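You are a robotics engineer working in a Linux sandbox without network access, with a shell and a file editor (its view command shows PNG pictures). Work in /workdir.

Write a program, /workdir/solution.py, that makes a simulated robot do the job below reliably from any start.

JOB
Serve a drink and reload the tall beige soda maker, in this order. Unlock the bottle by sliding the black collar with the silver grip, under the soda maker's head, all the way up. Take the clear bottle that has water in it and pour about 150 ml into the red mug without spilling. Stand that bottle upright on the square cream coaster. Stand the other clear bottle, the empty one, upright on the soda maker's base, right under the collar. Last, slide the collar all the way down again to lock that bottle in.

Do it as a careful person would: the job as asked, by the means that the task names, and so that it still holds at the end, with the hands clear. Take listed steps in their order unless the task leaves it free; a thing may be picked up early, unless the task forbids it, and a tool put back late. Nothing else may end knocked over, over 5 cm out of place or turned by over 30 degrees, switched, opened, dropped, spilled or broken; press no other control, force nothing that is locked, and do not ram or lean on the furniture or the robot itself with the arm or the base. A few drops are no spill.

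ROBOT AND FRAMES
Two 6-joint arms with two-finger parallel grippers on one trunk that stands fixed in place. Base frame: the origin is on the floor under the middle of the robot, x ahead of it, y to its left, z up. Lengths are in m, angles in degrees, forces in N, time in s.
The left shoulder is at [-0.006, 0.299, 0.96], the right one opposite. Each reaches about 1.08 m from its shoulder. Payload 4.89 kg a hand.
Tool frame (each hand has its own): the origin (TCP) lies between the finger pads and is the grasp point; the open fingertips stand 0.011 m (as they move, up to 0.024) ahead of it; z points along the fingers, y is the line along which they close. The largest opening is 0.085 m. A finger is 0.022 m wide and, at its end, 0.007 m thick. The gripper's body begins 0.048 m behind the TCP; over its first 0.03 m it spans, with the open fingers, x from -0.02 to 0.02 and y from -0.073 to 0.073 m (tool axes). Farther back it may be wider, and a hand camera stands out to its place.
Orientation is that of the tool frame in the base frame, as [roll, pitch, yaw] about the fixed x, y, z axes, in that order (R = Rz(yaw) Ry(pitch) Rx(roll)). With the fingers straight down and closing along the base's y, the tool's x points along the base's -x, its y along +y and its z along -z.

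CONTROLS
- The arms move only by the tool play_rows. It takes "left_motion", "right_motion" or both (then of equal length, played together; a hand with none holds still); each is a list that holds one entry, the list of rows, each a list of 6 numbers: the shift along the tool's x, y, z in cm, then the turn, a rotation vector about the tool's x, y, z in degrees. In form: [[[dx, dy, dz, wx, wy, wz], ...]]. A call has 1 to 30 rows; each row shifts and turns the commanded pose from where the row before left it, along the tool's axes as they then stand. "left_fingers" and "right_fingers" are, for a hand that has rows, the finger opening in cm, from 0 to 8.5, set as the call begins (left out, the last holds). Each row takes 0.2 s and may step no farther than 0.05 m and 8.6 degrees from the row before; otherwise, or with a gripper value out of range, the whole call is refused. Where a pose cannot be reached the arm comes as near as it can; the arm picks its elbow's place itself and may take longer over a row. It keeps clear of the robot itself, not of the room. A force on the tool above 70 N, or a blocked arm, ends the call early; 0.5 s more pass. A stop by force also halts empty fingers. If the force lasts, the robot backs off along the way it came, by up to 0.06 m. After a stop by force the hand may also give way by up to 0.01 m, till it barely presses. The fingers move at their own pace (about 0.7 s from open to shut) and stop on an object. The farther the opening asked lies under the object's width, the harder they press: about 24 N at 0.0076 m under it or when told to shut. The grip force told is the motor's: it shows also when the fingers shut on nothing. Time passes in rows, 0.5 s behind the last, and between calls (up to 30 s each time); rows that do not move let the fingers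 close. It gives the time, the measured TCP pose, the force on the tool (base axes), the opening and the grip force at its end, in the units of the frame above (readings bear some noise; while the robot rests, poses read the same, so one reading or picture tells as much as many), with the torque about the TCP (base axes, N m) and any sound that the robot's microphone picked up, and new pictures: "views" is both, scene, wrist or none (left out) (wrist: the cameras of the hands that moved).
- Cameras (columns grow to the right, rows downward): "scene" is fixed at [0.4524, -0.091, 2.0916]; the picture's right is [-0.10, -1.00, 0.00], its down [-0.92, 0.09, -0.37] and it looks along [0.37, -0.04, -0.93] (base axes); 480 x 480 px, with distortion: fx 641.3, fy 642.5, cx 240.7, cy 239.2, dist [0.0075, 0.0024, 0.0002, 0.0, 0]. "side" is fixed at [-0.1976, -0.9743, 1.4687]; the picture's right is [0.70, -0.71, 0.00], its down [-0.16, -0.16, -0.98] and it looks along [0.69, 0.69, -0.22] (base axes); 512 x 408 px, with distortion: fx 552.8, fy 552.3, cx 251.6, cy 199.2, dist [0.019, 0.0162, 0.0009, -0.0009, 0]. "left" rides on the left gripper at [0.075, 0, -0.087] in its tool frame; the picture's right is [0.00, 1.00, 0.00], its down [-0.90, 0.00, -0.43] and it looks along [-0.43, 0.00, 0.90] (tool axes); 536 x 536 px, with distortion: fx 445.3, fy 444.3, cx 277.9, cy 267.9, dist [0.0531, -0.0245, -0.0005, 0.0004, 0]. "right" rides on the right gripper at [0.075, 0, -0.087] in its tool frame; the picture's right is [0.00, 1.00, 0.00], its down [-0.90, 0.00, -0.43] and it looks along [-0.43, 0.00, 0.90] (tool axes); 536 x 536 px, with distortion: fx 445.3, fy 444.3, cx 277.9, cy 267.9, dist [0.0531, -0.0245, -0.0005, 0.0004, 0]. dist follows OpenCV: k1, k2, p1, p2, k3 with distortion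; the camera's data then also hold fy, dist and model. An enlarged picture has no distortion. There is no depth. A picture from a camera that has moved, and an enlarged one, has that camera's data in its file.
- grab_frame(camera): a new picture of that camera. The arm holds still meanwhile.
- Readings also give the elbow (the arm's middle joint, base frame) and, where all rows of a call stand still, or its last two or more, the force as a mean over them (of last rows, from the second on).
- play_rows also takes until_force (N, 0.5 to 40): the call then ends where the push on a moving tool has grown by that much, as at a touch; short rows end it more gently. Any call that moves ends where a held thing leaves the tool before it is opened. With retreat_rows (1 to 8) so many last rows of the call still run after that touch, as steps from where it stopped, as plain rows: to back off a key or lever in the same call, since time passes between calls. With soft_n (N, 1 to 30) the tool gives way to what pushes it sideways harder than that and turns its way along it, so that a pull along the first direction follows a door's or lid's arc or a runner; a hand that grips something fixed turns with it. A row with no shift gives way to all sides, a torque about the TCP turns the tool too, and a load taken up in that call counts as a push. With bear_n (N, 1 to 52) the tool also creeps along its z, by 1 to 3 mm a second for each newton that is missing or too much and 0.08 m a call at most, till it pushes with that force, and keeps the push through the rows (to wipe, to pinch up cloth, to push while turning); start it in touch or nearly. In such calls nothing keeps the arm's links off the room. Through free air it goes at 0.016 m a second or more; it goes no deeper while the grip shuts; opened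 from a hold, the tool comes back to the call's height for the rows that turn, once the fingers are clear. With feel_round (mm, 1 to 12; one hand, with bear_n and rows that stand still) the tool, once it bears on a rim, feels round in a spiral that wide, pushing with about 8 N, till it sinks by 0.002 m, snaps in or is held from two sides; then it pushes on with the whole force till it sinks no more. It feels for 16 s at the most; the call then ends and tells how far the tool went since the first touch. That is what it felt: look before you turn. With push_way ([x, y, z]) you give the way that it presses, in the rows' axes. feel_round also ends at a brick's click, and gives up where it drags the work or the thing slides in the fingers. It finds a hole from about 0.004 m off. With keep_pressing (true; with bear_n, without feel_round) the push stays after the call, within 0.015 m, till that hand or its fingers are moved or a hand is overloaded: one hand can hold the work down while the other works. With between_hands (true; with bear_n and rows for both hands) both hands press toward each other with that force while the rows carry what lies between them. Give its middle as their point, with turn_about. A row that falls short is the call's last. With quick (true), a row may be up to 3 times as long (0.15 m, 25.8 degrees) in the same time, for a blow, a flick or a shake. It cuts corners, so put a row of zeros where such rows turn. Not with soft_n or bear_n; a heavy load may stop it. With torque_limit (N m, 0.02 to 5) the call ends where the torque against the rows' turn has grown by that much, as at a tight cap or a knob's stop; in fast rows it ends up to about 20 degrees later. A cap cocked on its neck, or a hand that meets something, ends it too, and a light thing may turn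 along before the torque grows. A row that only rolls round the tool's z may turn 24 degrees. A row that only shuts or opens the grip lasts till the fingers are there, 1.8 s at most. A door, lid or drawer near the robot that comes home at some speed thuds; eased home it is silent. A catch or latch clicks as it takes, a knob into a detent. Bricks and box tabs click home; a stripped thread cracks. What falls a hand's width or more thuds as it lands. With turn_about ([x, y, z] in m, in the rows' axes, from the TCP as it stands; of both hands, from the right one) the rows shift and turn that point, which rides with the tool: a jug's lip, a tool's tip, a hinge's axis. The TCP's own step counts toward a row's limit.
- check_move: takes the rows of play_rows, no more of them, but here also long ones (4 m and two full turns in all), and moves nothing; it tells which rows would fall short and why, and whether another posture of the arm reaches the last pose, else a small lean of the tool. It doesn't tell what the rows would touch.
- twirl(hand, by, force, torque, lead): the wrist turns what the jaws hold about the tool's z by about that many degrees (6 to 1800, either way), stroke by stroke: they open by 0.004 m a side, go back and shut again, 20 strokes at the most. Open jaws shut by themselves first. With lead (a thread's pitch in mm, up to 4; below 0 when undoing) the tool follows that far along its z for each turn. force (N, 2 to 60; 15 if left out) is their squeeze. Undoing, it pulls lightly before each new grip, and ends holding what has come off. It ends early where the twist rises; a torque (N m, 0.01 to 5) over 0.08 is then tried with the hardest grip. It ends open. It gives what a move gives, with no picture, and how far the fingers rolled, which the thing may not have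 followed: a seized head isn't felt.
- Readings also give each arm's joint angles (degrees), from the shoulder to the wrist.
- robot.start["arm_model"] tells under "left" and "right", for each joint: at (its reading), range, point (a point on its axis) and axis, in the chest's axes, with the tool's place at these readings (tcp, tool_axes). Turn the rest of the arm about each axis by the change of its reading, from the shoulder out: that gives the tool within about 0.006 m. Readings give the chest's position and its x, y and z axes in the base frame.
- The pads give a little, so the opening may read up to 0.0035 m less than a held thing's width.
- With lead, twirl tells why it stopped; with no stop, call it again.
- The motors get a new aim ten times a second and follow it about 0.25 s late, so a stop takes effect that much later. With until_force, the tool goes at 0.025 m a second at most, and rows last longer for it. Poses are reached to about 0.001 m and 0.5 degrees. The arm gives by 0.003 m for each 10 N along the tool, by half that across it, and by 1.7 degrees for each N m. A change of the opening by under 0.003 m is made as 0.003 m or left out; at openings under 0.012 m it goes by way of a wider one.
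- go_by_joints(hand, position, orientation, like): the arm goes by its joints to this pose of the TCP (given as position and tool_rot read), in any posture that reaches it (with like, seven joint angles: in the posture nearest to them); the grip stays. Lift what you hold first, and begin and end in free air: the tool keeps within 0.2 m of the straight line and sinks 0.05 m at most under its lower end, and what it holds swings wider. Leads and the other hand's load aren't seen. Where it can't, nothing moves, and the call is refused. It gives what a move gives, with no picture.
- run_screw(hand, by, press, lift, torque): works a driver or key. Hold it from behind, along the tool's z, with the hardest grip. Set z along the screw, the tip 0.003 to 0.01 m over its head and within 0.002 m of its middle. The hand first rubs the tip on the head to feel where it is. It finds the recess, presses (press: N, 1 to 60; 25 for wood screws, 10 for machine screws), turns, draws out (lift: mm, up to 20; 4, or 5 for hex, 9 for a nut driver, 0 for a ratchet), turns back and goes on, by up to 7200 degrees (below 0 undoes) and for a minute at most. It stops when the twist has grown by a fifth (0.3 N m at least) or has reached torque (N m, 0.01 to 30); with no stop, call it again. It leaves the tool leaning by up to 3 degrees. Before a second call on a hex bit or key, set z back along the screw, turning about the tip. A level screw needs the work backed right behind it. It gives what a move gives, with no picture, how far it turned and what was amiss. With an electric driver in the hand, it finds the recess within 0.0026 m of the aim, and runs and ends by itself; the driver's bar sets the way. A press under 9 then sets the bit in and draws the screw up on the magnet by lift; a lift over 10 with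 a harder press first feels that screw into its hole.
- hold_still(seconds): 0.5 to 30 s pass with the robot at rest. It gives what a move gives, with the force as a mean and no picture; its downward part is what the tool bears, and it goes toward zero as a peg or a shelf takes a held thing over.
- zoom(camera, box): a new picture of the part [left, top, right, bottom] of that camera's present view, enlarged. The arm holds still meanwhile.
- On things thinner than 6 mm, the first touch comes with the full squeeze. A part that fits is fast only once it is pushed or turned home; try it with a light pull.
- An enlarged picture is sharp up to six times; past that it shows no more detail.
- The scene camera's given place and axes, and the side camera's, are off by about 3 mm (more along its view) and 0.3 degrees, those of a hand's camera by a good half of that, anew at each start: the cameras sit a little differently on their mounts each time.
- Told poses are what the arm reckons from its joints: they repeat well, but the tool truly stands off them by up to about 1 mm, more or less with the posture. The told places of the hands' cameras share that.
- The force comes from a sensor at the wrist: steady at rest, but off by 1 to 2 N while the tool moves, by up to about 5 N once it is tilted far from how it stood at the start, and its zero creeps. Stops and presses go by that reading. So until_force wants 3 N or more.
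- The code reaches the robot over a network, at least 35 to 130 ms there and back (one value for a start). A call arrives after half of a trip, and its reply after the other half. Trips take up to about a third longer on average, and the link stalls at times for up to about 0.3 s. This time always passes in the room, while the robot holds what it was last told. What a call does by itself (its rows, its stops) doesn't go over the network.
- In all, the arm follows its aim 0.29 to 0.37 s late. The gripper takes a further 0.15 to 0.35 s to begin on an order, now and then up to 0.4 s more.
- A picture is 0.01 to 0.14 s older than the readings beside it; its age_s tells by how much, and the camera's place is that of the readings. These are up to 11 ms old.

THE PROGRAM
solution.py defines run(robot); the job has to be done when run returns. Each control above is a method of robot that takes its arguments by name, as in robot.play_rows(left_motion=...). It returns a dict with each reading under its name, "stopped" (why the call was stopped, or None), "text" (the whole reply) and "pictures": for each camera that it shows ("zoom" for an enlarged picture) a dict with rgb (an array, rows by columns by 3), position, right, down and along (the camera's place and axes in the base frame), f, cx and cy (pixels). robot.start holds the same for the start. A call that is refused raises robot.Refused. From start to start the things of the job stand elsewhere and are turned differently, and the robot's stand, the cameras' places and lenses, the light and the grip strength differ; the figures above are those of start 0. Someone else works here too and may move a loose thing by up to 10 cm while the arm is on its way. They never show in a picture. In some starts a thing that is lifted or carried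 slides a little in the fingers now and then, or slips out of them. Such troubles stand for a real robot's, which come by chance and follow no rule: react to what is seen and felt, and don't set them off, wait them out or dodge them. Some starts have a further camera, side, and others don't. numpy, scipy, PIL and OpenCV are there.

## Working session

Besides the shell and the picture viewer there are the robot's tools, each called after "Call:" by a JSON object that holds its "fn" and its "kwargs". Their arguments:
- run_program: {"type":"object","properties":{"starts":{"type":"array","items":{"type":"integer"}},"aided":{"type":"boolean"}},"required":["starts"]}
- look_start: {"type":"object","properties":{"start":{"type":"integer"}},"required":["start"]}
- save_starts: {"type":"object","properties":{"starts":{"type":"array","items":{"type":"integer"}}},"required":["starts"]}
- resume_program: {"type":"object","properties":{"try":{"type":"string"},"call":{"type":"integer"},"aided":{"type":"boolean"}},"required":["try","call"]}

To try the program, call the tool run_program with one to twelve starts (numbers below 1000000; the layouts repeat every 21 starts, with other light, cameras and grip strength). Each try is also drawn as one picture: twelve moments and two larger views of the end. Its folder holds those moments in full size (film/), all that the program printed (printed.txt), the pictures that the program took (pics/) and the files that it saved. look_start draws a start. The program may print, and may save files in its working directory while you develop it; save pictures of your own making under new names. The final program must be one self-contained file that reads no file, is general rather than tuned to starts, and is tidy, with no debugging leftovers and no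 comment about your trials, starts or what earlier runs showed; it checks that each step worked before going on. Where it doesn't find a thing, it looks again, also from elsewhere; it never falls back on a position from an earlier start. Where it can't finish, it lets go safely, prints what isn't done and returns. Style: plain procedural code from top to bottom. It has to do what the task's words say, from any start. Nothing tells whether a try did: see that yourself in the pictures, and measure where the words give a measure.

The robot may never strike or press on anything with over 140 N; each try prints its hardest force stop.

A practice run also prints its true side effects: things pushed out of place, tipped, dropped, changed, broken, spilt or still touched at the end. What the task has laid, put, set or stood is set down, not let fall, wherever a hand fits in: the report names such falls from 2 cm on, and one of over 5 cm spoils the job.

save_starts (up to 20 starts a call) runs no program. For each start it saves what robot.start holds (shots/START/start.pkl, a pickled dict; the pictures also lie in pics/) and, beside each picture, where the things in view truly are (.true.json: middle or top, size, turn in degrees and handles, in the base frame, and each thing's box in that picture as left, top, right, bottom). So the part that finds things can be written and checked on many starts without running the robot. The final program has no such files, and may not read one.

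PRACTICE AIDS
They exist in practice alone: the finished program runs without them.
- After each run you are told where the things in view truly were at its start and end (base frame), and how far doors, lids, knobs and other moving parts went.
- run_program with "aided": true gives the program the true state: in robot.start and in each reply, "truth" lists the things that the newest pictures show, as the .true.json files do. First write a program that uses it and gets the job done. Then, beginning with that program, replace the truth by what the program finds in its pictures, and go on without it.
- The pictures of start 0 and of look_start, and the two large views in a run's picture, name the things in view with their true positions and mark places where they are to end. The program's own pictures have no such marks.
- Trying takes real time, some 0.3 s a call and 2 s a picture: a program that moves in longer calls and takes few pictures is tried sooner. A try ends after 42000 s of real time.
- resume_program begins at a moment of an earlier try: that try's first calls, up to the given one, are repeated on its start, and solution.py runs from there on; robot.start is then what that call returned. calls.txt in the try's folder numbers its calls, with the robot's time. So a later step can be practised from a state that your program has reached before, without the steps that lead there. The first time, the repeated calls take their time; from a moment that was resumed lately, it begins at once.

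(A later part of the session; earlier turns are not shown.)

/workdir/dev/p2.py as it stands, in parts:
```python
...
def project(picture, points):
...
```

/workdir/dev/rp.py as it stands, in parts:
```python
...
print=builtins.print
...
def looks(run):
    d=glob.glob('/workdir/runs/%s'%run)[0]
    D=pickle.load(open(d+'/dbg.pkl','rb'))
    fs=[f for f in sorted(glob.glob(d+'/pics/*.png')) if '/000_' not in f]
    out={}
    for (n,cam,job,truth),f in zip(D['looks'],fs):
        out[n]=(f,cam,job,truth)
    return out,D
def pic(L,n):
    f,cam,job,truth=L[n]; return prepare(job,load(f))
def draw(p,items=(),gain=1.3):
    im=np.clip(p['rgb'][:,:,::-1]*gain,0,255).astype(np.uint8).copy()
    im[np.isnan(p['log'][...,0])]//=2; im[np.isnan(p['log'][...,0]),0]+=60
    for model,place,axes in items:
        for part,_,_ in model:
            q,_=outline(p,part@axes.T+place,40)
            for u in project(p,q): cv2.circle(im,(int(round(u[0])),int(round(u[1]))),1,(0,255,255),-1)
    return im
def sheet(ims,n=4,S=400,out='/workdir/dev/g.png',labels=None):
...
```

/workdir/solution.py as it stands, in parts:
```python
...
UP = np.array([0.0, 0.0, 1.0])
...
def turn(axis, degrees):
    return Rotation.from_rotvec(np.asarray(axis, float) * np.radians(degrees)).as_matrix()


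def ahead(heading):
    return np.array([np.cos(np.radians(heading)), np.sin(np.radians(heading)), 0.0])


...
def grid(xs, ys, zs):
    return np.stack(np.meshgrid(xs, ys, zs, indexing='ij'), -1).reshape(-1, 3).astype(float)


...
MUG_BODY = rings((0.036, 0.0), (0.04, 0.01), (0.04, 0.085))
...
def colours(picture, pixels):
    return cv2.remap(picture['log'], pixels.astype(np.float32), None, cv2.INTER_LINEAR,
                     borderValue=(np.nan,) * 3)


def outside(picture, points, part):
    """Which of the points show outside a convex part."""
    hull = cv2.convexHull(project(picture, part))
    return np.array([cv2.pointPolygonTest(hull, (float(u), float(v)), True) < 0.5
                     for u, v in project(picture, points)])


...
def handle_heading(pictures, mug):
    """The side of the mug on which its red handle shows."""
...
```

Call:
{"fn": "run_program", "kwargs": {"starts": [17,12,100,102,105,118], "aided": true}}

```text
start 17: the program crashed; ended at 3 s after 5 calls; force stops 0; side effects: none; picture: runs/018_start17/film.png
truly, at the start (base frame, m): bottle collar middle [0.912, 0.07, 1.159], slid to 0.046 (shut 0.0, open 0.046); soda bottle middle [0.929, 0.07, 1.031], turned 0.0 degrees; mug middle [0.789, -0.201, 0.942], turned -106.0 degrees; transfer coaster middle [0.774, 0.087, 0.902], turned -142.0 degrees; soda bottle middle [0.823, -0.064, 1.011], turned -76.0 degrees; soda maker seat top [0.929, 0.07, 0.921], turned -90.0 degrees
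truly, at the end (base frame, m): bottle collar middle [0.912, 0.07, 1.159], slid to 0.046 (shut 0.0, open 0.046); soda bottle middle [0.929, 0.07, 1.031], turned 0.0 degrees; mug middle [0.789, -0.201, 0.942], turned -106.0 degrees; transfer coaster middle [0.774, 0.087, 0.902], turned -142.0 degrees; soda bottle middle [0.823, -0.064, 1.011], turned -76.0 degrees; soda maker seat top [0.929, 0.07, 0.921], turned -90.0 degrees
truly, parts that move: bottle collar slides from 0 (shut) to 46 (open) mm: 46 at the start, 46 to 46 on the way, 46 at the end
Traceback (most recent call last):
  File "solution.py", line 1308, in run
    if not attempt(job, step, arguments):
           ~~~~~~~^^^^^^^^^^^^^^^^^^^^^^
  File "solution.py", line 1288, in attempt
    if succeeds(job, step, *arguments):
       ~~~~~~~~^^^^^^^^^^^^^^^^^^^^^^^
  File "solution.py", line 1278, in succeeds
    step(job, *arguments)
    ~~~~^^^^^^^^^^^^^^^^^
  File "solution.py", line 864, in survey
    look_around(job, name, beside[name].mean(0), [beside[name]])
    ~~~~~~~~~~~^^^^^^^^^^^^^^^^^^^^^^^^^^^^^^^^^^^^^^^^^^^^^^^^^
  File "solution.py", line 818, in look_around
    found = any(note_place(job, name, pictures, tiles) for pictures in views for tiles in areas)
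  File "solution.py", line 818, in <genexpr>
    found = any(note_place(job, name, pictures, tiles) for pictures in views for tiles in areas)
                                                                       ^^^^^
  File "solution.py", line 817, in <genexpr>
    views = (pictures_of(job, target, offset) for offset in VIEWPOINTS)
             ~~~~~~~~~~~^^^^^^^^^^^^^^^^^^^^^
  File "solution.py", line 788, in pictures_of
    follow_route(job, hand, pose, move)
    ~~~~~~~~~~~~^^^^^^^^^^^^^^^^^^^^^^^
  File "solution.py", line 745, in follow_route
    boxes = obstacles(job, hand, other=(arm_of(job, OTHER[hand]), job['pose'][OTHER[hand]]))
  File "solution.py", line 198, in obstacles
    boxes += [post(job[name], radius, job[name][2] + top)
                   ~~~^^^^^^
KeyError: 'full'

start 12: the program ran to its end; ended at 369 s after 204 calls; force stops 0; side effects: none; picture: runs/018_start12/film.png
truly, at the start (base frame, m): bottle collar middle [0.971, 0.02, 1.159], slid to 0.046 (shut 0.0, open 0.046); soda bottle middle [0.988, 0.02, 1.031], turned 0.0 degrees; mug middle [0.79, -0.261, 0.942], turned -153.0 degrees; transfer coaster middle [0.717, 0.144, 0.902], turned -169.0 degrees; soda bottle middle [0.855, -0.056, 1.011], turned 78.0 degrees; soda maker seat top [0.988, 0.02, 0.921], turned -90.0 degrees
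truly, at the end (base frame, m): bottle collar middle [0.971, 0.02, 1.159], slid to 0.046 (shut 0.0, open 0.046); soda bottle middle [0.717, 0.145, 1.016], turned 38.0 degrees; mug middle [0.79, -0.261, 0.942], turned -153.0 degrees; transfer coaster middle [0.717, 0.144, 0.902], turned -169.0 degrees; soda bottle middle [0.989, 0.021, 1.031], turned 85.0 degrees; soda maker seat top [0.988, 0.02, 0.921], turned -90.0 degrees
truly, parts that move: bottle collar slides from 0 (shut) to 46 (open) mm: 46 at the start, -0 to 46 on the way, 46 at the end; soda maker gas key slides from 0 (shut) to 8 (open) mm: -0 at the start, -0 to -0 on the way, -0 at the end; citrus press lever turns from 0 (shut) to 60 (open) degrees: -0 at the start, -0 to -0 on the way, -0 at the end; baking counter first fourth drawer slides from 0 (shut) to 432 (open) mm: 0 at the start, 0 to 0 on the way, 0 at the end; coffee mill crank turns from 0 (shut) to 360 (open) degrees: -0 at the start, -0 to -0 on the way, -0 at the end; baking counter first third drawer slides from 0 (shut) to 432 (open) mm: 0 at the start, 0 to 0 on the way, 0 at the end
   !! MOVED empty [ 0.855 -0.056  1.011] [ 0.759 -0.139  0.995] 78.0 33.0 call 101
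   !! MOVED empty [ 0.759 -0.139  0.995] [ 0.855 -0.056  1.011] 33.0 78.0 call 101
   !! MOVED empty [ 0.855 -0.056  1.011] [ 0.759 -0.138  1.007] 78.0 26.0 call 102
   !! MOVED empty [ 0.759 -0.138  1.007] [ 0.855 -0.056  1.011] 26.0 78.0 call 102
   !! MOVED empty [ 0.855 -0.056  1.011] [ 0.759 -0.138  1.008] 78.0 26.0 call 103
   !! MOVED empty [ 0.759 -0.138  1.008] [ 0.855 -0.056  1.011] 26.0 78.0 call 103
   !! MOVED empty [ 0.855 -0.056  1.011] [ 0.759 -0.138  1.008] 78.0 26.0 call 104
   !! MOVED empty [ 0.759 -0.138  1.008] [ 0.855 -0.056  1.011] 26.0 78.0 call 104
   !! MOVED empty [ 0.855 -0.056  1.011] [ 0.759 -0.138  1.008] 78.0 26.0 call 105
   !! MOVED empty [ 0.759 -0.138  1.008] [ 0.855 -0.056  1.011] 26.0 78.0 call 105
   !! MOVED empty [ 0.855 -0.056  1.011] [ 0.759 -0.138  1.008] 78.0 26.0 call 106
   !! MOVED empty [ 0.759 -0.138  1.008] [ 0.855 -0.056  1.011] 26.0 78.0 call 106
   !! MOVED empty [ 0.855 -0.056  1.011] [ 0.759 -0.138  1.008] 78.0 26.0 call 107
   !! MOVED empty [ 0.759 -0.138  1.008] [ 0.855 -0.056  1.011] 26.0 78.0 call 107
   !! MOVED empty [ 0.855 -0.056  1.011] [ 0.759 -0.138  1.008] 78.0 26.0 call 108
   !! MOVED empty [ 0.759 -0.138  1.008] [ 0.855 -0.056  1.011] 26.0 78.0 call 108
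   !! MOVED empty [ 0.855 -0.056  1.011] [ 0.759 -0.138  1.008] 78.0 26.0 call 109
   !! MOVED empty [ 0.759 -0.138  1.008] [ 0.855 -0.056  1.011] 26.0 78.0 call 109
   !! MOVED empty [ 0.855 -0.056  1.011] [ 0.759 -0.138  1.008] 78.0 26.0 call 110
   !! MOVED empty [ 0.759 -0.138  1.008] [ 0.855 -0.056  1.011] 26.0 78.0 call 110
   !! MOVED empty [ 0.855 -0.056  1.011] [ 0.759 -0.138  1.008] 78.0 26.0 call 111
   !! MOVED empty [ 0.759 -0.138  1.008] [ 0.855 -0.056  1.011] 26.0 78.0 call 111
   !! MOVED empty [ 0.855 -0.056  1.011] [ 0.759 -0.138  1.008] 78.0 26.0 call 112
   !! MOVED empty [ 0.759 -0.138  1.008] [ 0.855 -0.056  1.011] 26.0 78.0 call 112
Done: about 130 ml served, and the soda maker is reloaded.
calls 204 looks 66 t 368.7 cpu 40

start 100: the program crashed; ended at 3 s after 5 calls; force stops 0; side effects: none; picture: runs/018_start100/film.png
truly, at the start (base frame, m): bottle collar middle [0.925, 0.02, 1.159], slid to 0.046 (shut 0.0, open 0.046); soda bottle middle [0.942, 0.02, 1.031], turned 0.0 degrees; mug middle [0.689, -0.223, 0.942], turned -69.0 degrees; transfer coaster middle [0.749, -0.078, 0.902], turned 16.0 degrees; soda bottle middle [0.94, -0.136, 1.011], turned -55.0 degrees; soda maker seat top [0.942, 0.02, 0.921], turned -90.0 degrees
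truly, at the end (base frame, m): bottle collar middle [0.925, 0.02, 1.159], slid to 0.046 (shut 0.0, open 0.046); soda bottle middle [0.942, 0.02, 1.031], turned 0.0 degrees; mug middle [0.689, -0.223, 0.942], turned -69.0 degrees; transfer coaster middle [0.749, -0.078, 0.902], turned 16.0 degrees; soda bottle middle [0.94, -0.136, 1.011], turned -55.0 degrees; soda maker seat top [0.942, 0.02, 0.921], turned -90.0 degrees
truly, parts that move: bottle collar slides from 0 (shut) to 46 (open) mm: 46 at the start, 46 to 46 on the way, 46 at the end
Traceback (most recent call last):
  File "solution.py", line 1308, in run
    if not attempt(job, step, arguments):
           ~~~~~~~^^^^^^^^^^^^^^^^^^^^^^
  File "solution.py", line 1288, in attempt
    if succeeds(job, step, *arguments):
       ~~~~~~~~^^^^^^^^^^^^^^^^^^^^^^^
  File "solution.py", line 1278, in succeeds
    step(job, *arguments)
    ~~~~^^^^^^^^^^^^^^^^^
  File "solution.py", line 864, in survey
    look_around(job, name, beside[name].mean(0), [beside[name]])
    ~~~~~~~~~~~^^^^^^^^^^^^^^^^^^^^^^^^^^^^^^^^^^^^^^^^^^^^^^^^^
  File "solution.py", line 818, in look_around
    found = any(note_place(job, name, pictures, tiles) for pictures in views for tiles in areas)
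  File "solution.py", line 818, in <genexpr>
    found = any(note_place(job, name, pictures, tiles) for pictures in views for tiles in areas)
                                                                       ^^^^^
  File "solution.py", line 817, in <genexpr>
    views = (pictures_of(job, target, offset) for offset in VIEWPOINTS)
             ~~~~~~~~~~~^^^^^^^^^^^^^^^^^^^^^
  File "solution.py", line 788, in pictures_of
    follow_route(job, hand, pose, move)
    ~~~~~~~~~~~~^^^^^^^^^^^^^^^^^^^^^^^
  File "solution.py", line 745, in follow_route
    boxes = obstacles(job, hand, other=(arm_of(job, OTHER[hand]), job['pose'][OTHER[hand]]))
  File "solution.py", line 198, in obstacles
    boxes += [post(job[name], radius, job[name][2] + top)
                   ~~~^^^^^^
KeyError: 'full'

start 102: the program ran to its end; ended at 376 s after 212 calls; force stops 0; side effects: none; picture: runs/018_start102/film.png
truly, at the start (base frame, m): bottle collar middle [0.901, 0.07, 1.159], slid to 0.046 (shut 0.0, open 0.046); soda bottle middle [0.918, 0.07, 1.031], turned 0.0 degrees; mug middle [0.679, -0.258, 0.942], turned 7.0 degrees; transfer coaster middle [0.806, -0.082, 0.902], turned -123.0 degrees; soda bottle middle [0.964, -0.1, 1.011], turned -174.0 degrees; soda maker seat top [0.918, 0.07, 0.921], turned -90.0 degrees
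truly, at the end (base frame, m): bottle collar middle [0.901, 0.07, 1.159], slid to 0.046 (shut 0.0, open 0.046); soda bottle middle [0.809, -0.085, 1.016], turned 0.0 degrees; mug middle [0.679, -0.258, 0.942], turned 7.0 degrees; transfer coaster middle [0.806, -0.082, 0.902], turned -123.0 degrees; soda bottle middle [0.92, 0.069, 1.031], turned 144.0 degrees; soda maker seat top [0.918, 0.07, 0.921], turned -90.0 degrees
truly, parts that move: bottle collar slides from 0 (shut) to 46 (open) mm: 46 at the start, -0 to 46 on the way, 46 at the end; soda maker gas key slides from 0 (shut) to 8 (open) mm: -0 at the start, -0 to -0 on the way, -0 at the end; citrus press lever turns from 0 (shut) to 60 (open) degrees: -0 at the start, -0 to -0 on the way, -0 at the end; baking counter first fourth drawer slides from 0 (shut) to 432 (open) mm: 0 at the start, 0 to 0 on the way, 0 at the end; coffee mill crank turns from 0 (shut) to 360 (open) degrees: -0 at the start, -0 to -0 on the way, -0 at the end; baking counter first third drawer slides from 0 (shut) to 432 (open) mm: 0 at the start, 0 to 0 on the way, 0 at the end; milk frother key slides from 0 (shut) to 3 (open) mm: -0 at the start, -0 to -0 on the way, -0 at the end
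Trouble: the right hand was stopped in row 2 (right hand): the force on the tool changed by as much as was asked; the commanded pose now lies on the row's line, as far along as the tool got.
   !! set down 0.0342 0.11 [0.    0.    0.006]
Done: about 137 ml served, and the soda maker is reloaded.
calls 212 looks 67 t 376.1 cpu 41

start 105: the program crashed; ended at 4 s after 5 calls; force stops 0; side effects: none; picture: runs/018_start105/film.png
truly, at the start (base frame, m): bottle collar middle [0.968, -0.024, 1.159], slid to 0.046 (shut 0.0, open 0.046); soda bottle middle [0.985, -0.024, 1.031], turned 0.0 degrees; mug middle [0.797, -0.325, 0.942], turned -32.0 degrees; transfer coaster middle [0.96, 0.119, 0.902], turned 42.0 degrees; soda bottle middle [1.035, -0.158, 1.011], turned -170.0 degrees; soda maker seat top [0.985, -0.024, 0.921], turned -90.0 degrees
truly, at the end (base frame, m): bottle collar middle [0.968, -0.024, 1.159], slid to 0.046 (shut 0.0, open 0.046); soda bottle middle [0.985, -0.024, 1.031], turned 0.0 degrees; mug middle [0.797, -0.325, 0.942], turned -32.0 degrees; transfer coaster middle [0.96, 0.119, 0.902], turned 42.0 degrees; soda bottle middle [1.035, -0.158, 1.011], turned -170.0 degrees; soda maker seat top [0.985, -0.024, 0.921], turned -90.0 degrees
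truly, parts that move: bottle collar slides from 0 (shut) to 46 (open) mm: 46 at the start, 46 to 46 on the way, 46 at the end
Traceback (most recent call last):
  File "solution.py", line 1308, in run
    if not attempt(job, step, arguments):
           ~~~~~~~^^^^^^^^^^^^^^^^^^^^^^
  File "solution.py", line 1288, in attempt
    if succeeds(job, step, *arguments):
       ~~~~~~~~^^^^^^^^^^^^^^^^^^^^^^^
  File "solution.py", line 1278, in succeeds
    step(job, *arguments)
    ~~~~^^^^^^^^^^^^^^^^^
  File "solution.py", line 864, in survey
    look_around(job, name, beside[name].mean(0), [beside[name]])
    ~~~~~~~~~~~^^^^^^^^^^^^^^^^^^^^^^^^^^^^^^^^^^^^^^^^^^^^^^^^^
  File "solution.py", line 818, in look_around
    found = any(note_place(job, name, pictures, tiles) for pictures in views for tiles in areas)
  File "solution.py", line 818, in <genexpr>
    found = any(note_place(job, name, pictures, tiles) for pictures in views for tiles in areas)
                                                                       ^^^^^
  File "solution.py", line 817, in <genexpr>
    views = (pictures_of(job, target, offset) for offset in VIEWPOINTS)
             ~~~~~~~~~~~^^^^^^^^^^^^^^^^^^^^^
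  File "solution.py", line 788, in pictures_of
    follow_route(job, hand, pose, move)
    ~~~~~~~~~~~~^^^^^^^^^^^^^^^^^^^^^^^
  File "solution.py", line 745, in follow_route
    boxes = obstacles(job, hand, other=(arm_of(job, OTHER[hand]), job['pose'][OTHER[hand]]))
  File "solution.py", line 198, in obstacles
    boxes += [post(job[name], radius, job[name][2] + top)
                   ~~~^^^^^^
KeyError: 'full'

start 118: the program crashed; ended at 3 s after 5 calls; force stops 0; side effects: none; picture: runs/018_start118/film.png
truly, at the start (base frame, m): bottle collar middle [0.968, 0.105, 1.159], slid to 0.046 (shut 0.0, open 0.046); soda bottle middle [0.985, 0.105, 1.031], turned 0.0 degrees; mug middle [0.757, -0.296, 0.942], turned -66.0 degrees; transfer coaster middle [0.816, 0.142, 0.902], turned 52.0 degrees; soda bottle middle [0.906, -0.107, 1.011], turned 71.0 degrees; soda maker seat top [0.985, 0.105, 0.921], turned -90.0 degrees
truly, at the end (base frame, m): bottle collar middle [0.968, 0.105, 1.159], slid to 0.046 (shut 0.0, open 0.046); soda bottle middle [0.985, 0.105, 1.031], turned 0.0 degrees; mug middle [0.757, -0.296, 0.942], turned -66.0 degrees; transfer coaster middle [0.816, 0.142, 0.902], turned 52.0 degrees; soda bottle middle [0.906, -0.107, 1.011], turned 71.0 degrees; soda maker seat top [0.985, 0.105, 0.921], turned -90.0 degrees
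truly, parts that move: bottle collar slides from 0 (shut) to 46 (open) mm: 46 at the start, 46 to 46 on the way, 46 at the end
Traceback (most recent call last):
  File "solution.py", line 1308, in run
    if not attempt(job, step, arguments):
           ~~~~~~~^^^^^^^^^^^^^^^^^^^^^^
  File "solution.py", line 1288, in attempt
    if succeeds(job, step, *arguments):
       ~~~~~~~~^^^^^^^^^^^^^^^^^^^^^^^
  File "solution.py", line 1278, in succeeds
    step(job, *arguments)
    ~~~~^^^^^^^^^^^^^^^^^
  File "solution.py", line 866, in survey
    find(job, name)
    ~~~~^^^^^^^^^^^
  File "solution.py", line 840, in find
    if not look_around(job, name, target, areas):
           ~~~~~~~~~~~^^^^^^^^^^^^^^^^^^^^^^^^^^
  File "solution.py", line 818, in look_around
    found = any(note_place(job, name, pictures, tiles) for pictures in views for tiles in areas)
  File "solution.py", line 818, in <genexpr>
    found = any(note_place(job, name, pictures, tiles) for pictures in views for tiles in areas)
                                                                       ^^^^^
  File "solution.py", line 817, in <genexpr>
    views = (pictures_of(job, target, offset) for offset in VIEWPOINTS)
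             ~~~~~~~~~~~^^^^^^^^^^^^^^^^^^^^^
  File "solution.py", line 788, in pictures_of
    follow_route(job, hand, pose, move)
    ~~~~~~~~~~~~^^^^^^^^^^^^^^^^^^^^^^^
  File "solution.py", line 745, in follow_route
    boxes = obstacles(job, hand, other=(arm_of(job, OTHER[hand]), job['pose'][OTHER[hand]]))
  File "solution.py", line 198, in obstacles
    boxes += [post(job[name], radius, job[name][2] + top)
                   ~~~^^^^^^
KeyError: 'full'
```

```bash
cd /workdir/dev; for s in 17 100 105 118; do echo $s; cat /workdir/runs/018_start$s/log.txt | cut -c1-140; done; grep -v "MOVED\|collar z" /workdir/runs/018_start12/log.txt | cut -c1-200; echo; grep -v "MOVED\|collar z" /workdir/runs/018_start102/log.txt | cut -c1-200
```

```text
17
   maker   #5 score 1.85 [0.82 0.39 0.67] n 3 err [ 1. -0.] kept [ 0.5 -2. ] 
   mug     #5 score 2.37 [0.86 0.78 0.72] n 3 err [ 0.5 -3.2] kept [ 1.4 -4.9] handle 255.0 -106.0 
   coaster #5 score 2.76 [0.96 0.87 0.94] n 3 err [ 1. -2.] kept [ 1.6 -2.4] 
   empty   #5 score 1.58 [0.61 0.53 0.44] n 3 err [ 2. -1.] kept [ 1.5 -2.5] 
   press   #5 score 2.26 [0.63 0.63 0.98] n 3 [ 1.001 -0.252] 
   NOT FOUND jug     #5 score 0.22 [0.00 0.22 0.00] [ 0.715 -0.54   0.9  ] None
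100
   maker   #5 score 1.47 [0.81 0.28 0.41] n 3 err [ 3. -0.] kept [1.4 0.5] 
   mug     #5 score 1.80 [0.67 0.79 0.36] n 3 err [ 3.2 -0.7] kept [3.8 0.2] handle 292.5 -69.0 
   coaster #5 score 2.12 [0.90 0.83 0.40] n 3 err [ 6. -2.] kept [2.3 0.6] 
   empty   #5 score 0.98 [0.55 0.69 -0.24] n 3 err [0. 1.] kept [3.4 0.3] 
   press   #5 score 2.00 [0.64 0.66 0.68] n 3 [ 1.003 -0.296] 
   NOT FOUND jug     #5 score 0.28 [0.00 0.07 0.21] [ 0.735 -0.58   0.9  ] None
105
   maker   #5 score 1.91 [0.75 0.50 0.63] n 3 err [5. 4.] kept [2.6 1.1] 
   mug     #5 score 1.90 [0.77 0.86 0.29] n 3 err [ 5.  -0.6] kept [3.4 2. ] handle 337.5 -32.0 
   coaster #5 score 2.43 [0.90 0.93 0.62] n 3 err [5. 1.] kept [3.5 2.2] 
   empty   #5 score 1.02 [0.61 0.66 -0.24] n 2 err [ 5. -2.] kept [ 2.2 -0.2] 
   press   #5 score 1.86 [0.59 0.52 0.72] n 3 [ 1.001 -0.297] 
   NOT FOUND jug     #5 score 0.34 [0.00 -0.03 0.37] [ 0.77  -0.615  0.9  ] None
118
   maker   #5 score 1.56 [0.80 0.15 0.59] n 3 err [ 0. -5.] kept [ 0.1 -2.6] 
   mug     #5 score 2.06 [0.79 0.71 0.56] n 3 err [ 1.1 -7.3] kept [ 0.3 -7.4] handle 292.5 -66.0 
   coaster #5 score 2.32 [0.97 0.41 0.93] n 3 err [-1. -2.] kept [ 2.2 -4.7] 
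   NOT FOUND empty   #5 score 0.53 [0.07 0.16 0.23] [ 0.91 -0.11  0.9 ] [ 0.906 -0.107  0.9  ]
   press   #5 score 1.90 [0.50 0.65 0.72] n 3 [ 1.    -0.254] 
   jug     #5 score 1.03 [0.00 0.44 0.58] n 2 [ 0.766 -0.498] 
   maker   #5 score 1.57 [0.70 0.18 0.67] n 2 err [-3. -0.] kept [-0.8  1.9] 
   mug     #5 score 2.21 [0.81 0.83 0.56] n 3 err [-2.8 -3.1] kept [-2.5 -2.1] handle 210.0 -153.0 
   coaster #5 score 1.89 [0.84 0.26 0.80] n 3 err [-2.  1.] kept [-2.2  0.5] 
   empty   #5 score 1.39 [0.57 0.42 0.39] n 3 err [0. 1.] kept [-1.1  0. ] 
   press   #5 score 2.07 [0.51 0.64 0.92] n 3 [ 1.049 -0.299] 
   jug     #5 score 0.72 [0.00 0.12 0.59] n 1 [ 0.768 -0.579] 
collar ('right', -1) 0 15 90
   maker   #10 score 2.19 [0.76 0.70 0.58] n 3 err [-0.8  1.9] kept [ 2.2 -0.6] 
   steady left [ 0.1  0.4 -8.6] [0.3, 0.5, 21.2]
   collar height 46.0 seen 1.5 48.5 45.9
   maker   #37 score 1.53 [0.78 0.58] n 3 err [12.2 -0.6] kept [ 1.8 -0.2] 
take full ('left', 1) 0 -37.5 [ 0.69 -0.04  0.9 ]
   full    #44 score 0.95 [0.23 0.45 0.12] n 3 err [-0.8 -3.1] kept [-0.5  0.7] 
   weigh before None 108.2 -137
   water 561 score 0.53 #49
   weigh lifted full 115.1 594
   water 558 score 0.47 #52
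   hold #52 slide 0.6 height 111 w 0.0764 left [0.7, -0.5, 1.1] tilt 0
stand full None -7.5
   maker   #59 score 1.20 [0.00 0.33 0.72] n 4 err [-3.2 -0.2] kept [ 1.2 -1.1] 
   water 560 score 0.30 #60
   hold #60 slide 0.1 height 111 w 0.0764 left [0.8, -0.1, 0.7] tilt 1
   weigh hover full 133.9 625
   touch stopped in row 21  foot -0.6 [1.6, -0.8, -3.0]
   water 558 score 0.35 #65
   POURED by touch 2
   weigh after full 141.9 -32
   full    #72 score 1.41 [0.34 0.50 0.42] n 3 err [-1. -1.] kept [-1.1 -0.9] 
take full ('right', 1) 0 0.0 None
   full    #80 score 1.30 [0.44 0.31 0.41] n 5 err [-1.1 -0.9] kept [-0.5 -0.4] 
   weigh before None 173.5 -494
   weigh lifted full 179.7 216
   water 569 score 0.32 #87
   hold #87 slide -2.4 height 108 w 0.078 left [1.2, -0.1, -2.6] tilt 0
pour 22.5 1
   NOT FOUND mug     #92 score 0.43 [0.37 0.00 0.05] [ 0.781 -0.185  0.9  ] [ 0.80782013 -0.25192019  0.9       ]
   mug     #96 score 1.54 [0.81 0.01 0.57] n 5 err [-6.9  2.4] kept [-1.9 -2.6] handle 210.0 -153.0 
   water 558 score 0.25 #99
   hold #99 slide 0.1 height 108 w 0.078 left [0.4, -0.1, -2.2] tilt 0
   tilt 77.0 -> 83.7 wanted 120 203.8 112.13047910295619
   log [(1.1, 88.7), (2.2, 63.2), (3.3, 52.0), (4.4, 41.8), (5.4, 35.7), (6.5, 34.7), (7.6, 30.6), (8.7, 27.5), (9.8, 22.4), (10.9, 22.4)] missing 14
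   water 417 score 0.30 #114
   POURED 143
stand full coaster 7.5
   NOT FOUND coaster #120 score 0.34 [0.10 0.00 0.08] [0.716 0.145 0.9  ] [0.717 0.144 0.9  ]
   coaster #124 score 1.88 [0.93 0.00 0.80] n 6 err [-6.4  0.6] kept [-1.5  0.9] 
   water 421 score 0.32 #127
   hold #127 slide -0.9 height 107 w 0.078 left [1.3, 0.2, -3.1] tilt 0
   weigh hover full 243.2 -6
   touch stopped in row 19  foot 3.3 [-1.7, -6.0, 1.7]
   water 431 score 0.36 #132
   POURED by touch 130
   weigh after full 250.8 -504
   full    #139 score 1.17 [0.48 0.28 0.26] n 3 err [-1.5 -0.1] kept [-0.7  1.6] 
take empty ('right', -1) 3 0.0 None
   empty   #146 score 1.55 [0.60 0.46 0.34] n 9 err [-0.5  0.2] kept [-0.3 -0.5] 
   weigh before None 281.3 -303
   weigh lifted empty 286.7 -100
   hold #154 slide 4.0 height 115 w 0.078 left [0.9, -0.0, -0.2] tilt 1
stand empty maker 7.5
   maker   #160 score 1.56 [0.68 0.00 0.74] n 8 err [-4.   0.7] kept [0.1 0.6] 
   hold #163 slide 2.0 height 115 w 0.078 left [1.4, -0.2, 0.3] tilt 0
   weigh hover empty 303.1 -194
   touch stopped in row 21  foot 0.5 [-1.3, -3.8, 3.9]
   weigh after empty 310.7 -324
   empty   #173 score 1.06 [0.39 0.41 0.11] n 2 err [-0.9 -0.4] kept [ 1.3 -0. ] 
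   neck offset [-0.  -1.1  0. ] true [-1. -1.]
collar ('right', 1) 15 0 90
   maker   #185 score 2.32 [0.74 0.74 0.69] n 8 err [0.1 0.6] kept [-0.5  0.8] 
   collar height 1.0 seen 47.0 2.0 0.0
   maker   #203 score 1.67 [0.79 0.73] n 8 err [-0.5  0.8] kept [0.  0.6] 
Done: about 130 ml served, and the soda maker is reloaded.
calls 204 looks 66 t 368.7 cpu 40

   maker   #5 score 1.88 [0.79 0.43 0.64] n 3 err [-3. -5.] kept [-1.7 -4.6] 
   mug     #5 score 1.30 [0.40 0.70 0.19] n 3 err [ 0.9 -4.6] kept [-0.1 -4. ] handle 195.0 7.0 
   coaster #5 score 2.26 [0.62 0.87 0.72] n 3 err [-1. -8.] kept [-1.3 -5.5] 
   empty   #5 score 1.27 [0.58 0.66 0.01] n 3 err [ 1. -5.] kept [ 0.4 -5.3] 
   press   #5 score 1.87 [0.40 0.72 0.74] n 3 [ 0.999 -0.254] 
   jug     #5 score 0.56 [0.00 0.02 0.53] n 1 [ 0.695 -0.544] 
collar ('right', 1) 15 0 90
   maker   #11 score 2.25 [0.79 0.69 0.62] n 4 err [-1.7 -4.6] kept [-1.  -3.1] 
   steady left [-0.5 -0.4 -8.6] [0.2, -0.9, 22.9]
   collar height 45.0 seen 3.0 48.0 46.0
   maker   #44 score 1.55 [0.73 0.68] n 4 err [-6.  -3.1] kept [-1.5 -2.9] 
take full ('left', 1) 0 0.0 None
   full    #51 score 0.69 [0.11 0.48 -0.03] n 4 err [-1.7  5.4] kept [-2.9 -1.9] 
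   weigh before None 116.5 -243
   water 540 score 0.42 #56
   weigh lifted full 124.3 348
   water 540 score 0.43 #59
   hold #59 slide 0.1 height 110 w 0.076 left [4.4, -0.0, -0.6] tilt 0
pour -7.5 1
   NOT FOUND mug     #65 score 0.54 [0.00 0.18 0.23] [ 0.659 -0.269  0.9  ] [ 0.65914908 -0.26043739  0.9       ]
   mug     #70 score 1.00 [0.00 0.23 0.62] n 4 err [-0.1 -9. ] kept [ 0.6 -1.3] handle 195.0 7.0 
   water 531 score 0.41 #74
   hold #74 slide 2.1 height 112 w 0.076 left [4.3, 0.1, -0.1] tilt 1
   tilt 77.7 -> 84.4 wanted 122 158.9 377.16615698267077
   log [(1.1, 346.6), (2.4, 314.0), (3.5, 300.7), (4.6, 290.5), (5.8, 281.3), (6.9, 276.2), (8.0, 270.1)] missing -2
   water 399 score 0.35 #86
   POURED 141
stand full coaster 0.0
   NOT FOUND coaster #91 score 0.36 [0.00 0.18 0.02] [ 0.815 -0.081  0.9  ] [ 0.806 -0.082  0.9  ]
   coaster #95 score 1.28 [0.01 0.82 0.30] n 5 err [3.6 1.3] kept [-2.5 -2.4] 
   water 383 score 0.30 #98
   hold #98 slide 3.6 height 116 w 0.076 left [4.8, 0.2, -1.3] tilt 1
   weigh hover full 193.4 137
   touch stopped in row 20  foot 1.7 [2.6, 1.1, 0.1]
   water 403 score 0.32 #103
   POURED by touch 137
   weigh after full 201.5 -318
   full    #110 score 0.46 [0.40 -0.05 -0.04] n 2 err [-0.5  0.6] kept [ 0.2 -1.1] 
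take empty ('right', 1) 0 45.0 [0.69 0.06 0.9 ]
   empty   #117 score 0.96 [0.52 0.44 -0.15] n 4 err [0.4 4.7] kept [-1.2 -1. ] 
   weigh before None 232.0 161
   weigh lifted empty 237.4 250
   hold #125 slide -2.0 height 110 w 0.0768 left [2.9, -0.0, 0.8] tilt 0
stand empty None 7.5
   maker   #133 score 1.33 [0.55 0.00 0.63] n 6 err [-1.1 -6.1] kept [ 1.1 -0. ] 
   hold #136 slide 4.0 height 110 w 0.0684 left [4.9, -0.2, -59.9] tilt 1
Trouble: the right hand was stopped in row 2 (right hand): the force on the tool changed by as much as was asked; the commanded pose now lies on the row's line, as far along as the tool got.
   !! set down 0.0342 0.11 [0.    0.    0.006]
   touch stopped in row 4 ( foot 6.1 [-1.0, -0.9, 0.2]
   touch stopped in row 4 ( foot 6.1 [-0.8, -1.4, 0.0]
   weigh after empty 265.5 45
   empty   #147 score 1.05 [0.20 0.66 0.05] n 2 err [1.8 0.3] kept [-2.5 -0.7] 
take empty ('left', 1) 0 0.0 None
   empty   #155 score 0.81 [0.38 0.25 0.03] n 4 err [-2.5 -0.7] kept [-0.8  0.4] 
   weigh before None 291.5 -338
   weigh lifted empty 297.6 -156
   hold #163 slide 2.0 height 110 w 0.0783 left [1.4, -0.8, 0.3] tilt 0
stand empty maker -7.5
   maker   #169 score 1.30 [0.00 0.54 0.62] n 7 err [-3.9 -5. ] kept [1.  0.4] 
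   hold #172 slide 0.0 height 110 w 0.0783 left [1.5, 0.4, 0.2] tilt 0
   weigh hover empty 315.0 -204
   touch stopped in row 21  foot 0.0 [1.7, 0.8, 4.4]
   weigh after empty 322.7 -388
   empty   #182 score 0.93 [0.37 0.57 -0.16] n 3 err [-1.   1.4] kept [-1.6  1.1] 
   neck offset [-2.7  0.8  0. ] true [-2.  1.]
collar ('left', 1) 0 0 -90
   maker   #193 score 1.94 [0.72 0.71 0.35] n 8 err [-4.   0.4] kept [0.6 0.3] 
   collar height 1.0 seen 44.5 -0.5 0.0
   maker   #211 score 1.75 [0.81 0.79] n 8 err [0.6 0.3] kept [0.4 0.2] 
Done: about 137 ml served, and the soda maker is reloaded.
calls 212 looks 67 t 376.1 cpu 41
```

```bash
cd /workdir/dev; python - <<'E'
from rp import *
L,D=looks('018_start102')
for n in range(119,142):
    c,a,r=D['calls'][n-1]
    if 'right_position' in r: print(n,c,r['t'],r['right_position'],r['right_grip_width'],r['right_grip_force'],r['right_contact_force'],(r['stopped'] or '')[:40],[k for k in r if 'sound' in k or 'hear' in k])
    else: print(n,c,a,[(t['centre'],t['tilt']) for t in r.get('truth',[]) if t['name']=='soda bottle'])
ims=[];lab=[]
for n in (3,4,5):
    p=pic(L,n);im=draw(p,[]);u=project(p,np.array([0.659,-0.26,0.95])).astype(int)
    im=cv2.copyMakeBorder(im,100,100,100,100,0)[u[1]:u[1]+200,u[0]:u[0]+200];ims.append(im);lab.append(n)
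sheet(ims,3,400,labels=lab)
E
```

```text
119 play_rows 230.8 [0.9604, -0.1028, 1.0092] 0.0851 0.1 [-1.5, -1.1, -1.6]  []
120 hold_still 232.0 [0.9603, -0.1029, 1.0096] 0.0851 0.1 [-1.5, -0.9, -1.3]  []
121 play_rows 233.7 [0.9605, -0.1027, 1.0096] 0.0768 24.5 [-2.1, -1.7, -1.1]  []
122 play_rows 236.3 [0.9615, -0.1024, 1.0377] 0.0768 24.3 [-1.3, -1.2, -2.6]  []
123 hold_still 237.4 [0.9615, -0.1024, 1.0377] 0.0768 24.4 [-1.3, -1.2, -2.5]  []
124 grab_frame {'camera': 'left'} [([0.809, -0.085, 1.016], 0), ([0.965, -0.099, 1.04], 0)]
125 grab_frame {'camera': 'right'} [([0.809, -0.085, 1.016], 0), ([0.965, -0.099, 1.04], 0)]
126 play_rows 240.8 [0.9616, -0.1026, 1.0678] 0.0726 24.7 [-0.6, -1.8, -2.0]  []
127 play_rows 245.4 [0.8695, -0.1938, 1.2903] 0.0726 24.7 [-1.4, -1.4, -2.9]  []
128 play_rows 248.2 [0.6823, -0.0706, 1.2898] 0.0718 23.4 [-0.1, -1.0, -2.7]  []
129 play_rows 251.1 [0.6878, 0.0603, 1.0704] 0.0684 24.1 [-1.4, -3.3, 4.4]  []
130 play_rows 252.5 [0.6877, 0.0603, 1.0704] 0.0684 24.5 [-1.7, -3.3, 4.6]  []
131 grab_frame {'camera': 'left'} [([0.809, -0.085, 1.016], 0), ([0.695, 0.061, 1.012], 1)]
132 grab_frame {'camera': 'right'} [([0.809, -0.085, 1.016], 0), ([0.695, 0.061, 1.012], 1)]
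133 grab_frame {'camera': 'scene'} [([0.809, -0.085, 1.016], 0), ([0.695, 0.061, 1.012], 1)]
134 play_rows 255.5 [0.6878, 0.0602, 1.0704] 0.0684 24.1 [-1.5, -3.1, 4.4]  []
135 grab_frame {'camera': 'left'} [([0.809, -0.085, 1.016], 0), ([0.695, 0.061, 1.012], 1)]
136 grab_frame {'camera': 'right'} [([0.809, -0.085, 1.016], 0), ([0.695, 0.061, 1.012], 1)]
137 play_rows 257.0 [0.6877, 0.0601, 1.0704] 0.0684 24.5 [-1.3, -3.4, 8.5]  []
138 play_rows 258.2 [0.6887, 0.0599, 1.0706] 0.0684 23.7 [-1.1, -1.6, 0.7] stopped in row 2 (right hand): the force []
139 hold_still 259.9 [0.6888, 0.0598, 1.0706] 0.0684 24.1 [-0.9, -1.6, 0.1]  []
140 play_rows 261.2 [0.6888, 0.0597, 1.0706] 0.0684 24.2 [-1.0, -0.9, 0.2] stopped in row 4 (right hand): the force []
141 play_rows 262.6 [0.6887, 0.0597, 1.0706] 0.0684 24.1 [-0.8, -1.4, 0.0] stopped in row 4 (right hand): the force []
```

View /workdir/dev/g.png

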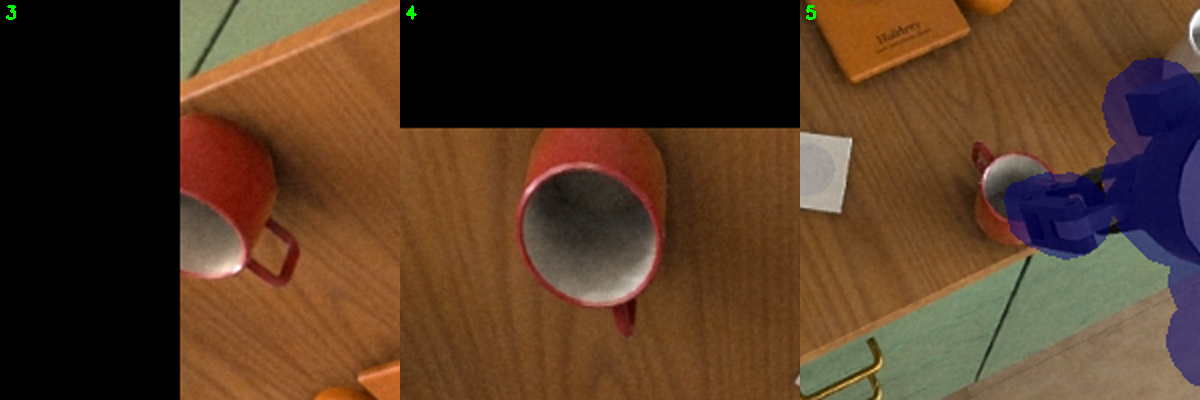

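```bash
cd /workdir/dev; grep -n "" ../runs/018_start12/calls.txt | sed -n '82,88p;148,153p' | cut -c1-160
cat > exp_weigh.py <<'E'
import numpy as np
from scipy.spatial.transform import Rotation
def run(robot):
    h='right'
    r=robot.hold_still(seconds=0.5)
    up=Rotation.from_euler('xyz',r[h+'_tool_rot'],degrees=True).as_matrix().T@[0,0,1.0]
    def w(): return -robot.hold_still(seconds=0.5)[h+'_mean force'][2]/0.00981
    def go(d): robot.play_rows(**{h+'_motion':[[[*(up*d/2).tolist(),0,0,0]]*2]})
    def fi(o): robot.play_rows(**{h+'_motion':[[[0]*6]*3],h+'_fingers':o})
    log=[]
    fi(8.5);log.append(w())
    for i in range(16):
        fi(0);go(0.8);log.append(w());go(-0.8);fi(8.5);log.append(w())
    log=np.array(log);d=log[1::2]-(log[:-1:2]+log[2::2])/2
    print(d.round(0),'mean %.1f median %.1f sem %.1f'%(d.mean(),np.median(d),d.std()/4))
E
cp exp_weigh.py ../solution.py
cat > t34.py <<'E'
from rp import *
def hh(pictures,mug):
    bar = grid([0.062, 0.073], [0.0], [0.03, 0.045, 0.06, 0.068])
    headings = np.arange(0, 360, 7.5)
    points = np.concatenate([bar @ turn(UP, heading).T for heading in headings]) + mug
    scores = 0
    for picture in pictures:
        redness = colours(picture, project(picture, points)[None])[0] @ [1.0, -1.5, 0.5]
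        redness[~outside(picture, points, MUG_BODY + mug)] = np.nan
        if np.isfinite(redness).sum() > 40:
            scores = scores + np.nansum(np.clip(redness - np.nanmedian(redness) - 0.08, -0.05, 0.25).reshape(len(headings), -1), axis=1)
    return headings[np.argmax(scores)],scores
for d in sorted(glob.glob('/workdir/runs/01[3678]_*')):
    run=d.split('/')[-1]
    try: L,D=looks(run)
    except Exception: continue
    ps=[pic(L,n) for n in (3,4,5)];T=[t for n in (3,4,5) for t in L[n][3] if t['name']=='mug'][0]
    mug=np.r_[T['centre'][:2],0.9]-0.02*ahead(T['yaw'])+[0.002,-0.002,0]
    h,sc=hh(ps,mug);far=abs((np.arange(0,360,7.5)-h+180)%360-180)>30
    print(run[4:],'old %.0f new %.0f (%.1f/%.1f)'%((handle_heading(ps,mug)-T['yaw']+180)%360-180,(h-T['yaw']+180)%360-180,sc.max(),sc[far].max()),end=' | ')
W=[]
for d in sorted(glob.glob('/workdir/runs/01[3678]_*/log.txt')):
    W+=[float(x) for x in re.findall(r'hold #.* w ([\d.]+)',open(d).read())]
print();print(np.unique(W,return_counts=True))
E
python t34.py
```

```text
82:82 172.4 s play_rows
83:83 173.5 s hold_still
84:84 176.0 s play_rows
85:85 178.6 s play_rows
86:86 179.7 s hold_still
87:87 179.8 s grab_frame
88:88 182.4 s play_rows
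148:148 280.2 s play_rows
149:149 281.3 s hold_still
150:150 283.2 s play_rows
151:151 285.6 s play_rows
152:152 286.7 s hold_still
153:153 286.8 s grab_frame
start0 old 2 new 2 (2.4/-0.5) | start10 old 1 new 1 (3.0/-0.1) | start3 old -2 new -2 (5.0/-0.1) | start4 old 1 new 1 (4.2/-0.1) | start5 old 0 new 0 (5.0/-0.2) | start7 old -4 new 4 (3.8/-0.8) | start8 old 2 new 2 (4.4/-0.1) | start9 old -2 new -2 (3.8/-0.4) | start3 old -2 new -2 (5.0/-0.1) | start8 old 2 new 2 (4.3/-0.1) | start10 old 1 new 1 (3.0/-0.2) | start11 old -4 new -4 (2.4/-0.4) | start12 old -4 new -4 (5.0/-0.0) | start13 old -2 new -2 (4.3/0.2) | start14 old 2 new 2 (4.3/-0.5) | start15 old -0 new -0 (3.8/-0.6) | start16 old -6 new -6 (2.4/-0.2) | start17 old 1 new 1 (5.0/-0.3) | start18 old 0 new 0 (4.3/-0.1) | start19 old -4 new -4 (3.5/-0.0) | start20 old 2 new 2 (2.4/-0.5) | start21 old 2 new 2 (3.1/-0.6) | start102 old -172 new -7 (2.2/0.0) | start12 old -4 new -4 (5.0/-0.0) | 
(array([0.041, 0.042, 0.068, 0.076, 0.076, 0.076, 0.076, 0.076, 0.076, 0.077, 0.077, 0.077, 0.077, 0.078, 0.078, 0.078, 0.078, 0.078, 0.078, 0.078, 0.078, 0.079, 0.079, 0.079, 0.079, 0.08 , 0.08 ,
       0.08 ]), array([ 1,  1,  1,  2, 20,  4,  4,  2,  4,  2,  1,  7,  2,  7,  2,  2,  1, 18,  4,  6,  8,  1,  2, 15,  9, 45,  8,  2]))
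```

Call:
{"fn": "resume_program", "kwargs": {"try": "018_start12", "call": 83}}

```text
start 12: the program ran to its end; ended at 313 s after 99 calls; force stops 0; side effects: none; picture: runs/019_start12/film.png
truly, at the start (base frame, m): bottle collar middle [0.971, 0.02, 1.159], slid to 0.046 (shut 0.0, open 0.046); soda bottle middle [0.988, 0.02, 1.031], turned 0.0 degrees; mug middle [0.79, -0.261, 0.942], turned -153.0 degrees; transfer coaster middle [0.717, 0.144, 0.902], turned -169.0 degrees; soda bottle middle [0.855, -0.056, 1.011], turned 78.0 degrees; soda maker seat top [0.988, 0.02, 0.921], turned -90.0 degrees
truly, at the end (base frame, m): bottle collar middle [0.971, 0.02, 1.205], slid to 0.0002 (shut 0.0, open 0.046); soda bottle middle [0.693, -0.039, 1.011], turned 30.0 degrees; mug middle [0.79, -0.261, 0.942], turned -153.0 degrees; transfer coaster middle [0.717, 0.144, 0.902], turned -169.0 degrees; soda bottle middle [0.855, -0.056, 1.011], turned 78.0 degrees; soda maker seat top [0.988, 0.02, 0.921], turned -90.0 degrees; baking counter first fourth drawer middle [0.895, -0.075, 0.736], slid to 0.0 (shut 0.0, open 0.432); soda maker middle [1.033, 0.02, 1.1], turned -90.0 degrees; soda maker gas key middle [1.003, 0.02, 1.304], slid to -0.0 (shut 0.0, open 0.008)
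truly, parts that move: bottle collar slides from 0 (shut) to 46 (open) mm: 46 at the start, -0 to 46 on the way, 0.2 at the end; soda maker gas key slides from 0 (shut) to 8 (open) mm: -0 at the start, -0 to -0 on the way, -0 at the end; citrus press lever turns from 0 (shut) to 60 (open) degrees: -0 at the start, -0 to -0 on the way, -0 at the end; baking counter first fourth drawer slides from 0 (shut) to 432 (open) mm: 0 at the start, 0 to 0 on the way, 0 at the end; baking counter first third drawer slides from 0 (shut) to 432 (open) mm: 0 at the start, 0 to 0 on the way, 0 at the end
[722. 721. 699. 736. 722. 722. 741. 754. 762. 741. 717. 769. 738. 753.
 739. 749.] mean 736.6 median 738.5 sem 4.5
```

Call:
{"fn": "resume_program", "kwargs": {"try": "018_start12", "call": 149}}

```text
start 12: the program ran to its end; ended at 420 s after 99 calls; force stops 0; side effects: none; picture: runs/020_start12/film.png
truly, at the start (base frame, m): bottle collar middle [0.971, 0.02, 1.159], slid to 0.046 (shut 0.0, open 0.046); soda bottle middle [0.988, 0.02, 1.031], turned 0.0 degrees; mug middle [0.79, -0.261, 0.942], turned -153.0 degrees; transfer coaster middle [0.717, 0.144, 0.902], turned -169.0 degrees; soda bottle middle [0.855, -0.056, 1.011], turned 78.0 degrees; soda maker seat top [0.988, 0.02, 0.921], turned -90.0 degrees
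truly, at the end (base frame, m): bottle collar middle [0.971, 0.02, 1.205], slid to 0.0002 (shut 0.0, open 0.046); soda bottle middle [0.717, 0.144, 1.016], turned 38.0 degrees; mug middle [0.79, -0.261, 0.942], turned -153.0 degrees; transfer coaster middle [0.717, 0.144, 0.902], turned -169.0 degrees; soda bottle middle [0.859, -0.057, 1.011], turned 76.0 degrees; soda maker seat top [0.988, 0.02, 0.921], turned -90.0 degrees; soda maker middle [1.033, 0.02, 1.1], turned -90.0 degrees; baking counter first fourth drawer middle [0.895, -0.075, 0.736], slid to 0.0 (shut 0.0, open 0.432); glass middle [1.055, -0.3, 0.958], turned 0.0 degrees; soda maker gas key middle [1.003, 0.02, 1.304], slid to -0.0 (shut 0.0, open 0.008); citrus press middle [1.055, -0.3, 1.022], turned -90.0 degrees; citrus press lever middle [1.062, -0.3, 1.208], turned to -0.0 degrees (shut 0.0, open 60.0); orange half middle [0.98, -0.425, 0.919], turned 0.0 degrees; orange half middle [1.065, -0.425, 0.919], turned 0.0 degrees
truly, parts that move: bottle collar slides from 0 (shut) to 46 (open) mm: 46 at the start, 0.2 to 46 on the way, 0.2 at the end; baking counter first fourth drawer slides from 0 (shut) to 432 (open) mm: 0 at the start, 0 to 0 on the way, 0 at the end; soda maker gas key slides from 0 (shut) to 8 (open) mm: -0 at the start, -0 to -0 on the way, -0 at the end; citrus press lever turns from 0 (shut) to 60 (open) degrees: -0 at the start, -0 to -0 on the way, -0 at the end
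[211. 205. 206. 183. 216. 221. 232. 219. 225. 206. 201. 231. 231. 219.
 221. 231.] mean 216.2 median 218.9 sem 3.3
```

```bash
cd /workdir/dev; grep -n "" ../runs/018_start12/calls.txt | sed -n '129,135p' | cut -c1-160; sed -i 's/range(16)/range(36)/; s#d.std()/4#d.std()/6#' exp_weigh.py; cp exp_weigh.py ../solution.py
```

```text
129:129 242.1 s play_rows
130:130 243.2 s hold_still
131:131 247.5 s play_rows
132:132 247.6 s grab_frame
133:133 249.7 s play_rows
134:134 250.8 s hold_still
135:135 253.6 s play_rows
```

Call:
{"fn": "resume_program", "kwargs": {"try": "018_start12", "call": 134}}

```text
start 12: the program ran to its end; ended at 564 s after 219 calls; force stops 0; side effects: none; picture: runs/021_start12/film.png
truly, at the start (base frame, m): bottle collar middle [0.971, 0.02, 1.159], slid to 0.046 (shut 0.0, open 0.046); soda bottle middle [0.988, 0.02, 1.031], turned 0.0 degrees; mug middle [0.79, -0.261, 0.942], turned -153.0 degrees; transfer coaster middle [0.717, 0.144, 0.902], turned -169.0 degrees; soda bottle middle [0.855, -0.056, 1.011], turned 78.0 degrees; soda maker seat top [0.988, 0.02, 0.921], turned -90.0 degrees
truly, at the end (base frame, m): bottle collar middle [0.971, 0.02, 1.205], slid to 0.0002 (shut 0.0, open 0.046); soda bottle middle [0.717, 0.145, 1.016], turned 37.0 degrees; mug middle [0.79, -0.261, 0.942], turned -153.0 degrees; transfer coaster middle [0.717, 0.144, 0.902], turned -169.0 degrees; soda bottle middle [0.855, -0.056, 1.011], turned 78.0 degrees; soda maker seat top [0.988, 0.02, 0.921], turned -90.0 degrees; soda maker middle [1.033, 0.02, 1.1], turned -90.0 degrees; baking counter first fourth drawer middle [0.895, -0.075, 0.736], slid to 0.0 (shut 0.0, open 0.432); soda maker gas key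 middle [1.003, 0.02, 1.304], slid to -0.0 (shut 0.0, open 0.008)
truly, parts that move: bottle collar slides from 0 (shut) to 46 (open) mm: 46 at the start, 0.2 to 46 on the way, 0.2 at the end; baking counter first fourth drawer slides from 0 (shut) to 432 (open) mm: 0 at the start, 0 to 0 on the way, 0 at the end; soda maker gas key slides from 0 (shut) to 8 (open) mm: -0 at the start, -0 to -0 on the way, -0 at the end; citrus press lever turns from 0 (shut) to 60 (open) degrees: -0 at the start, -0 to -0 on the way, -0 at the end
[576. 636. 579. 586. 592. 614. 585. 628. 635. 582. 572. 589. 557. 588.
 610. 643. 637. 569. 601. 591. 596. 595. 589. 602. 583. 599. 602. 587.
 602. 611. 623. 572. 594. 602. 581. 579.] mean 596.8 median 593.3 sem 3.4
```

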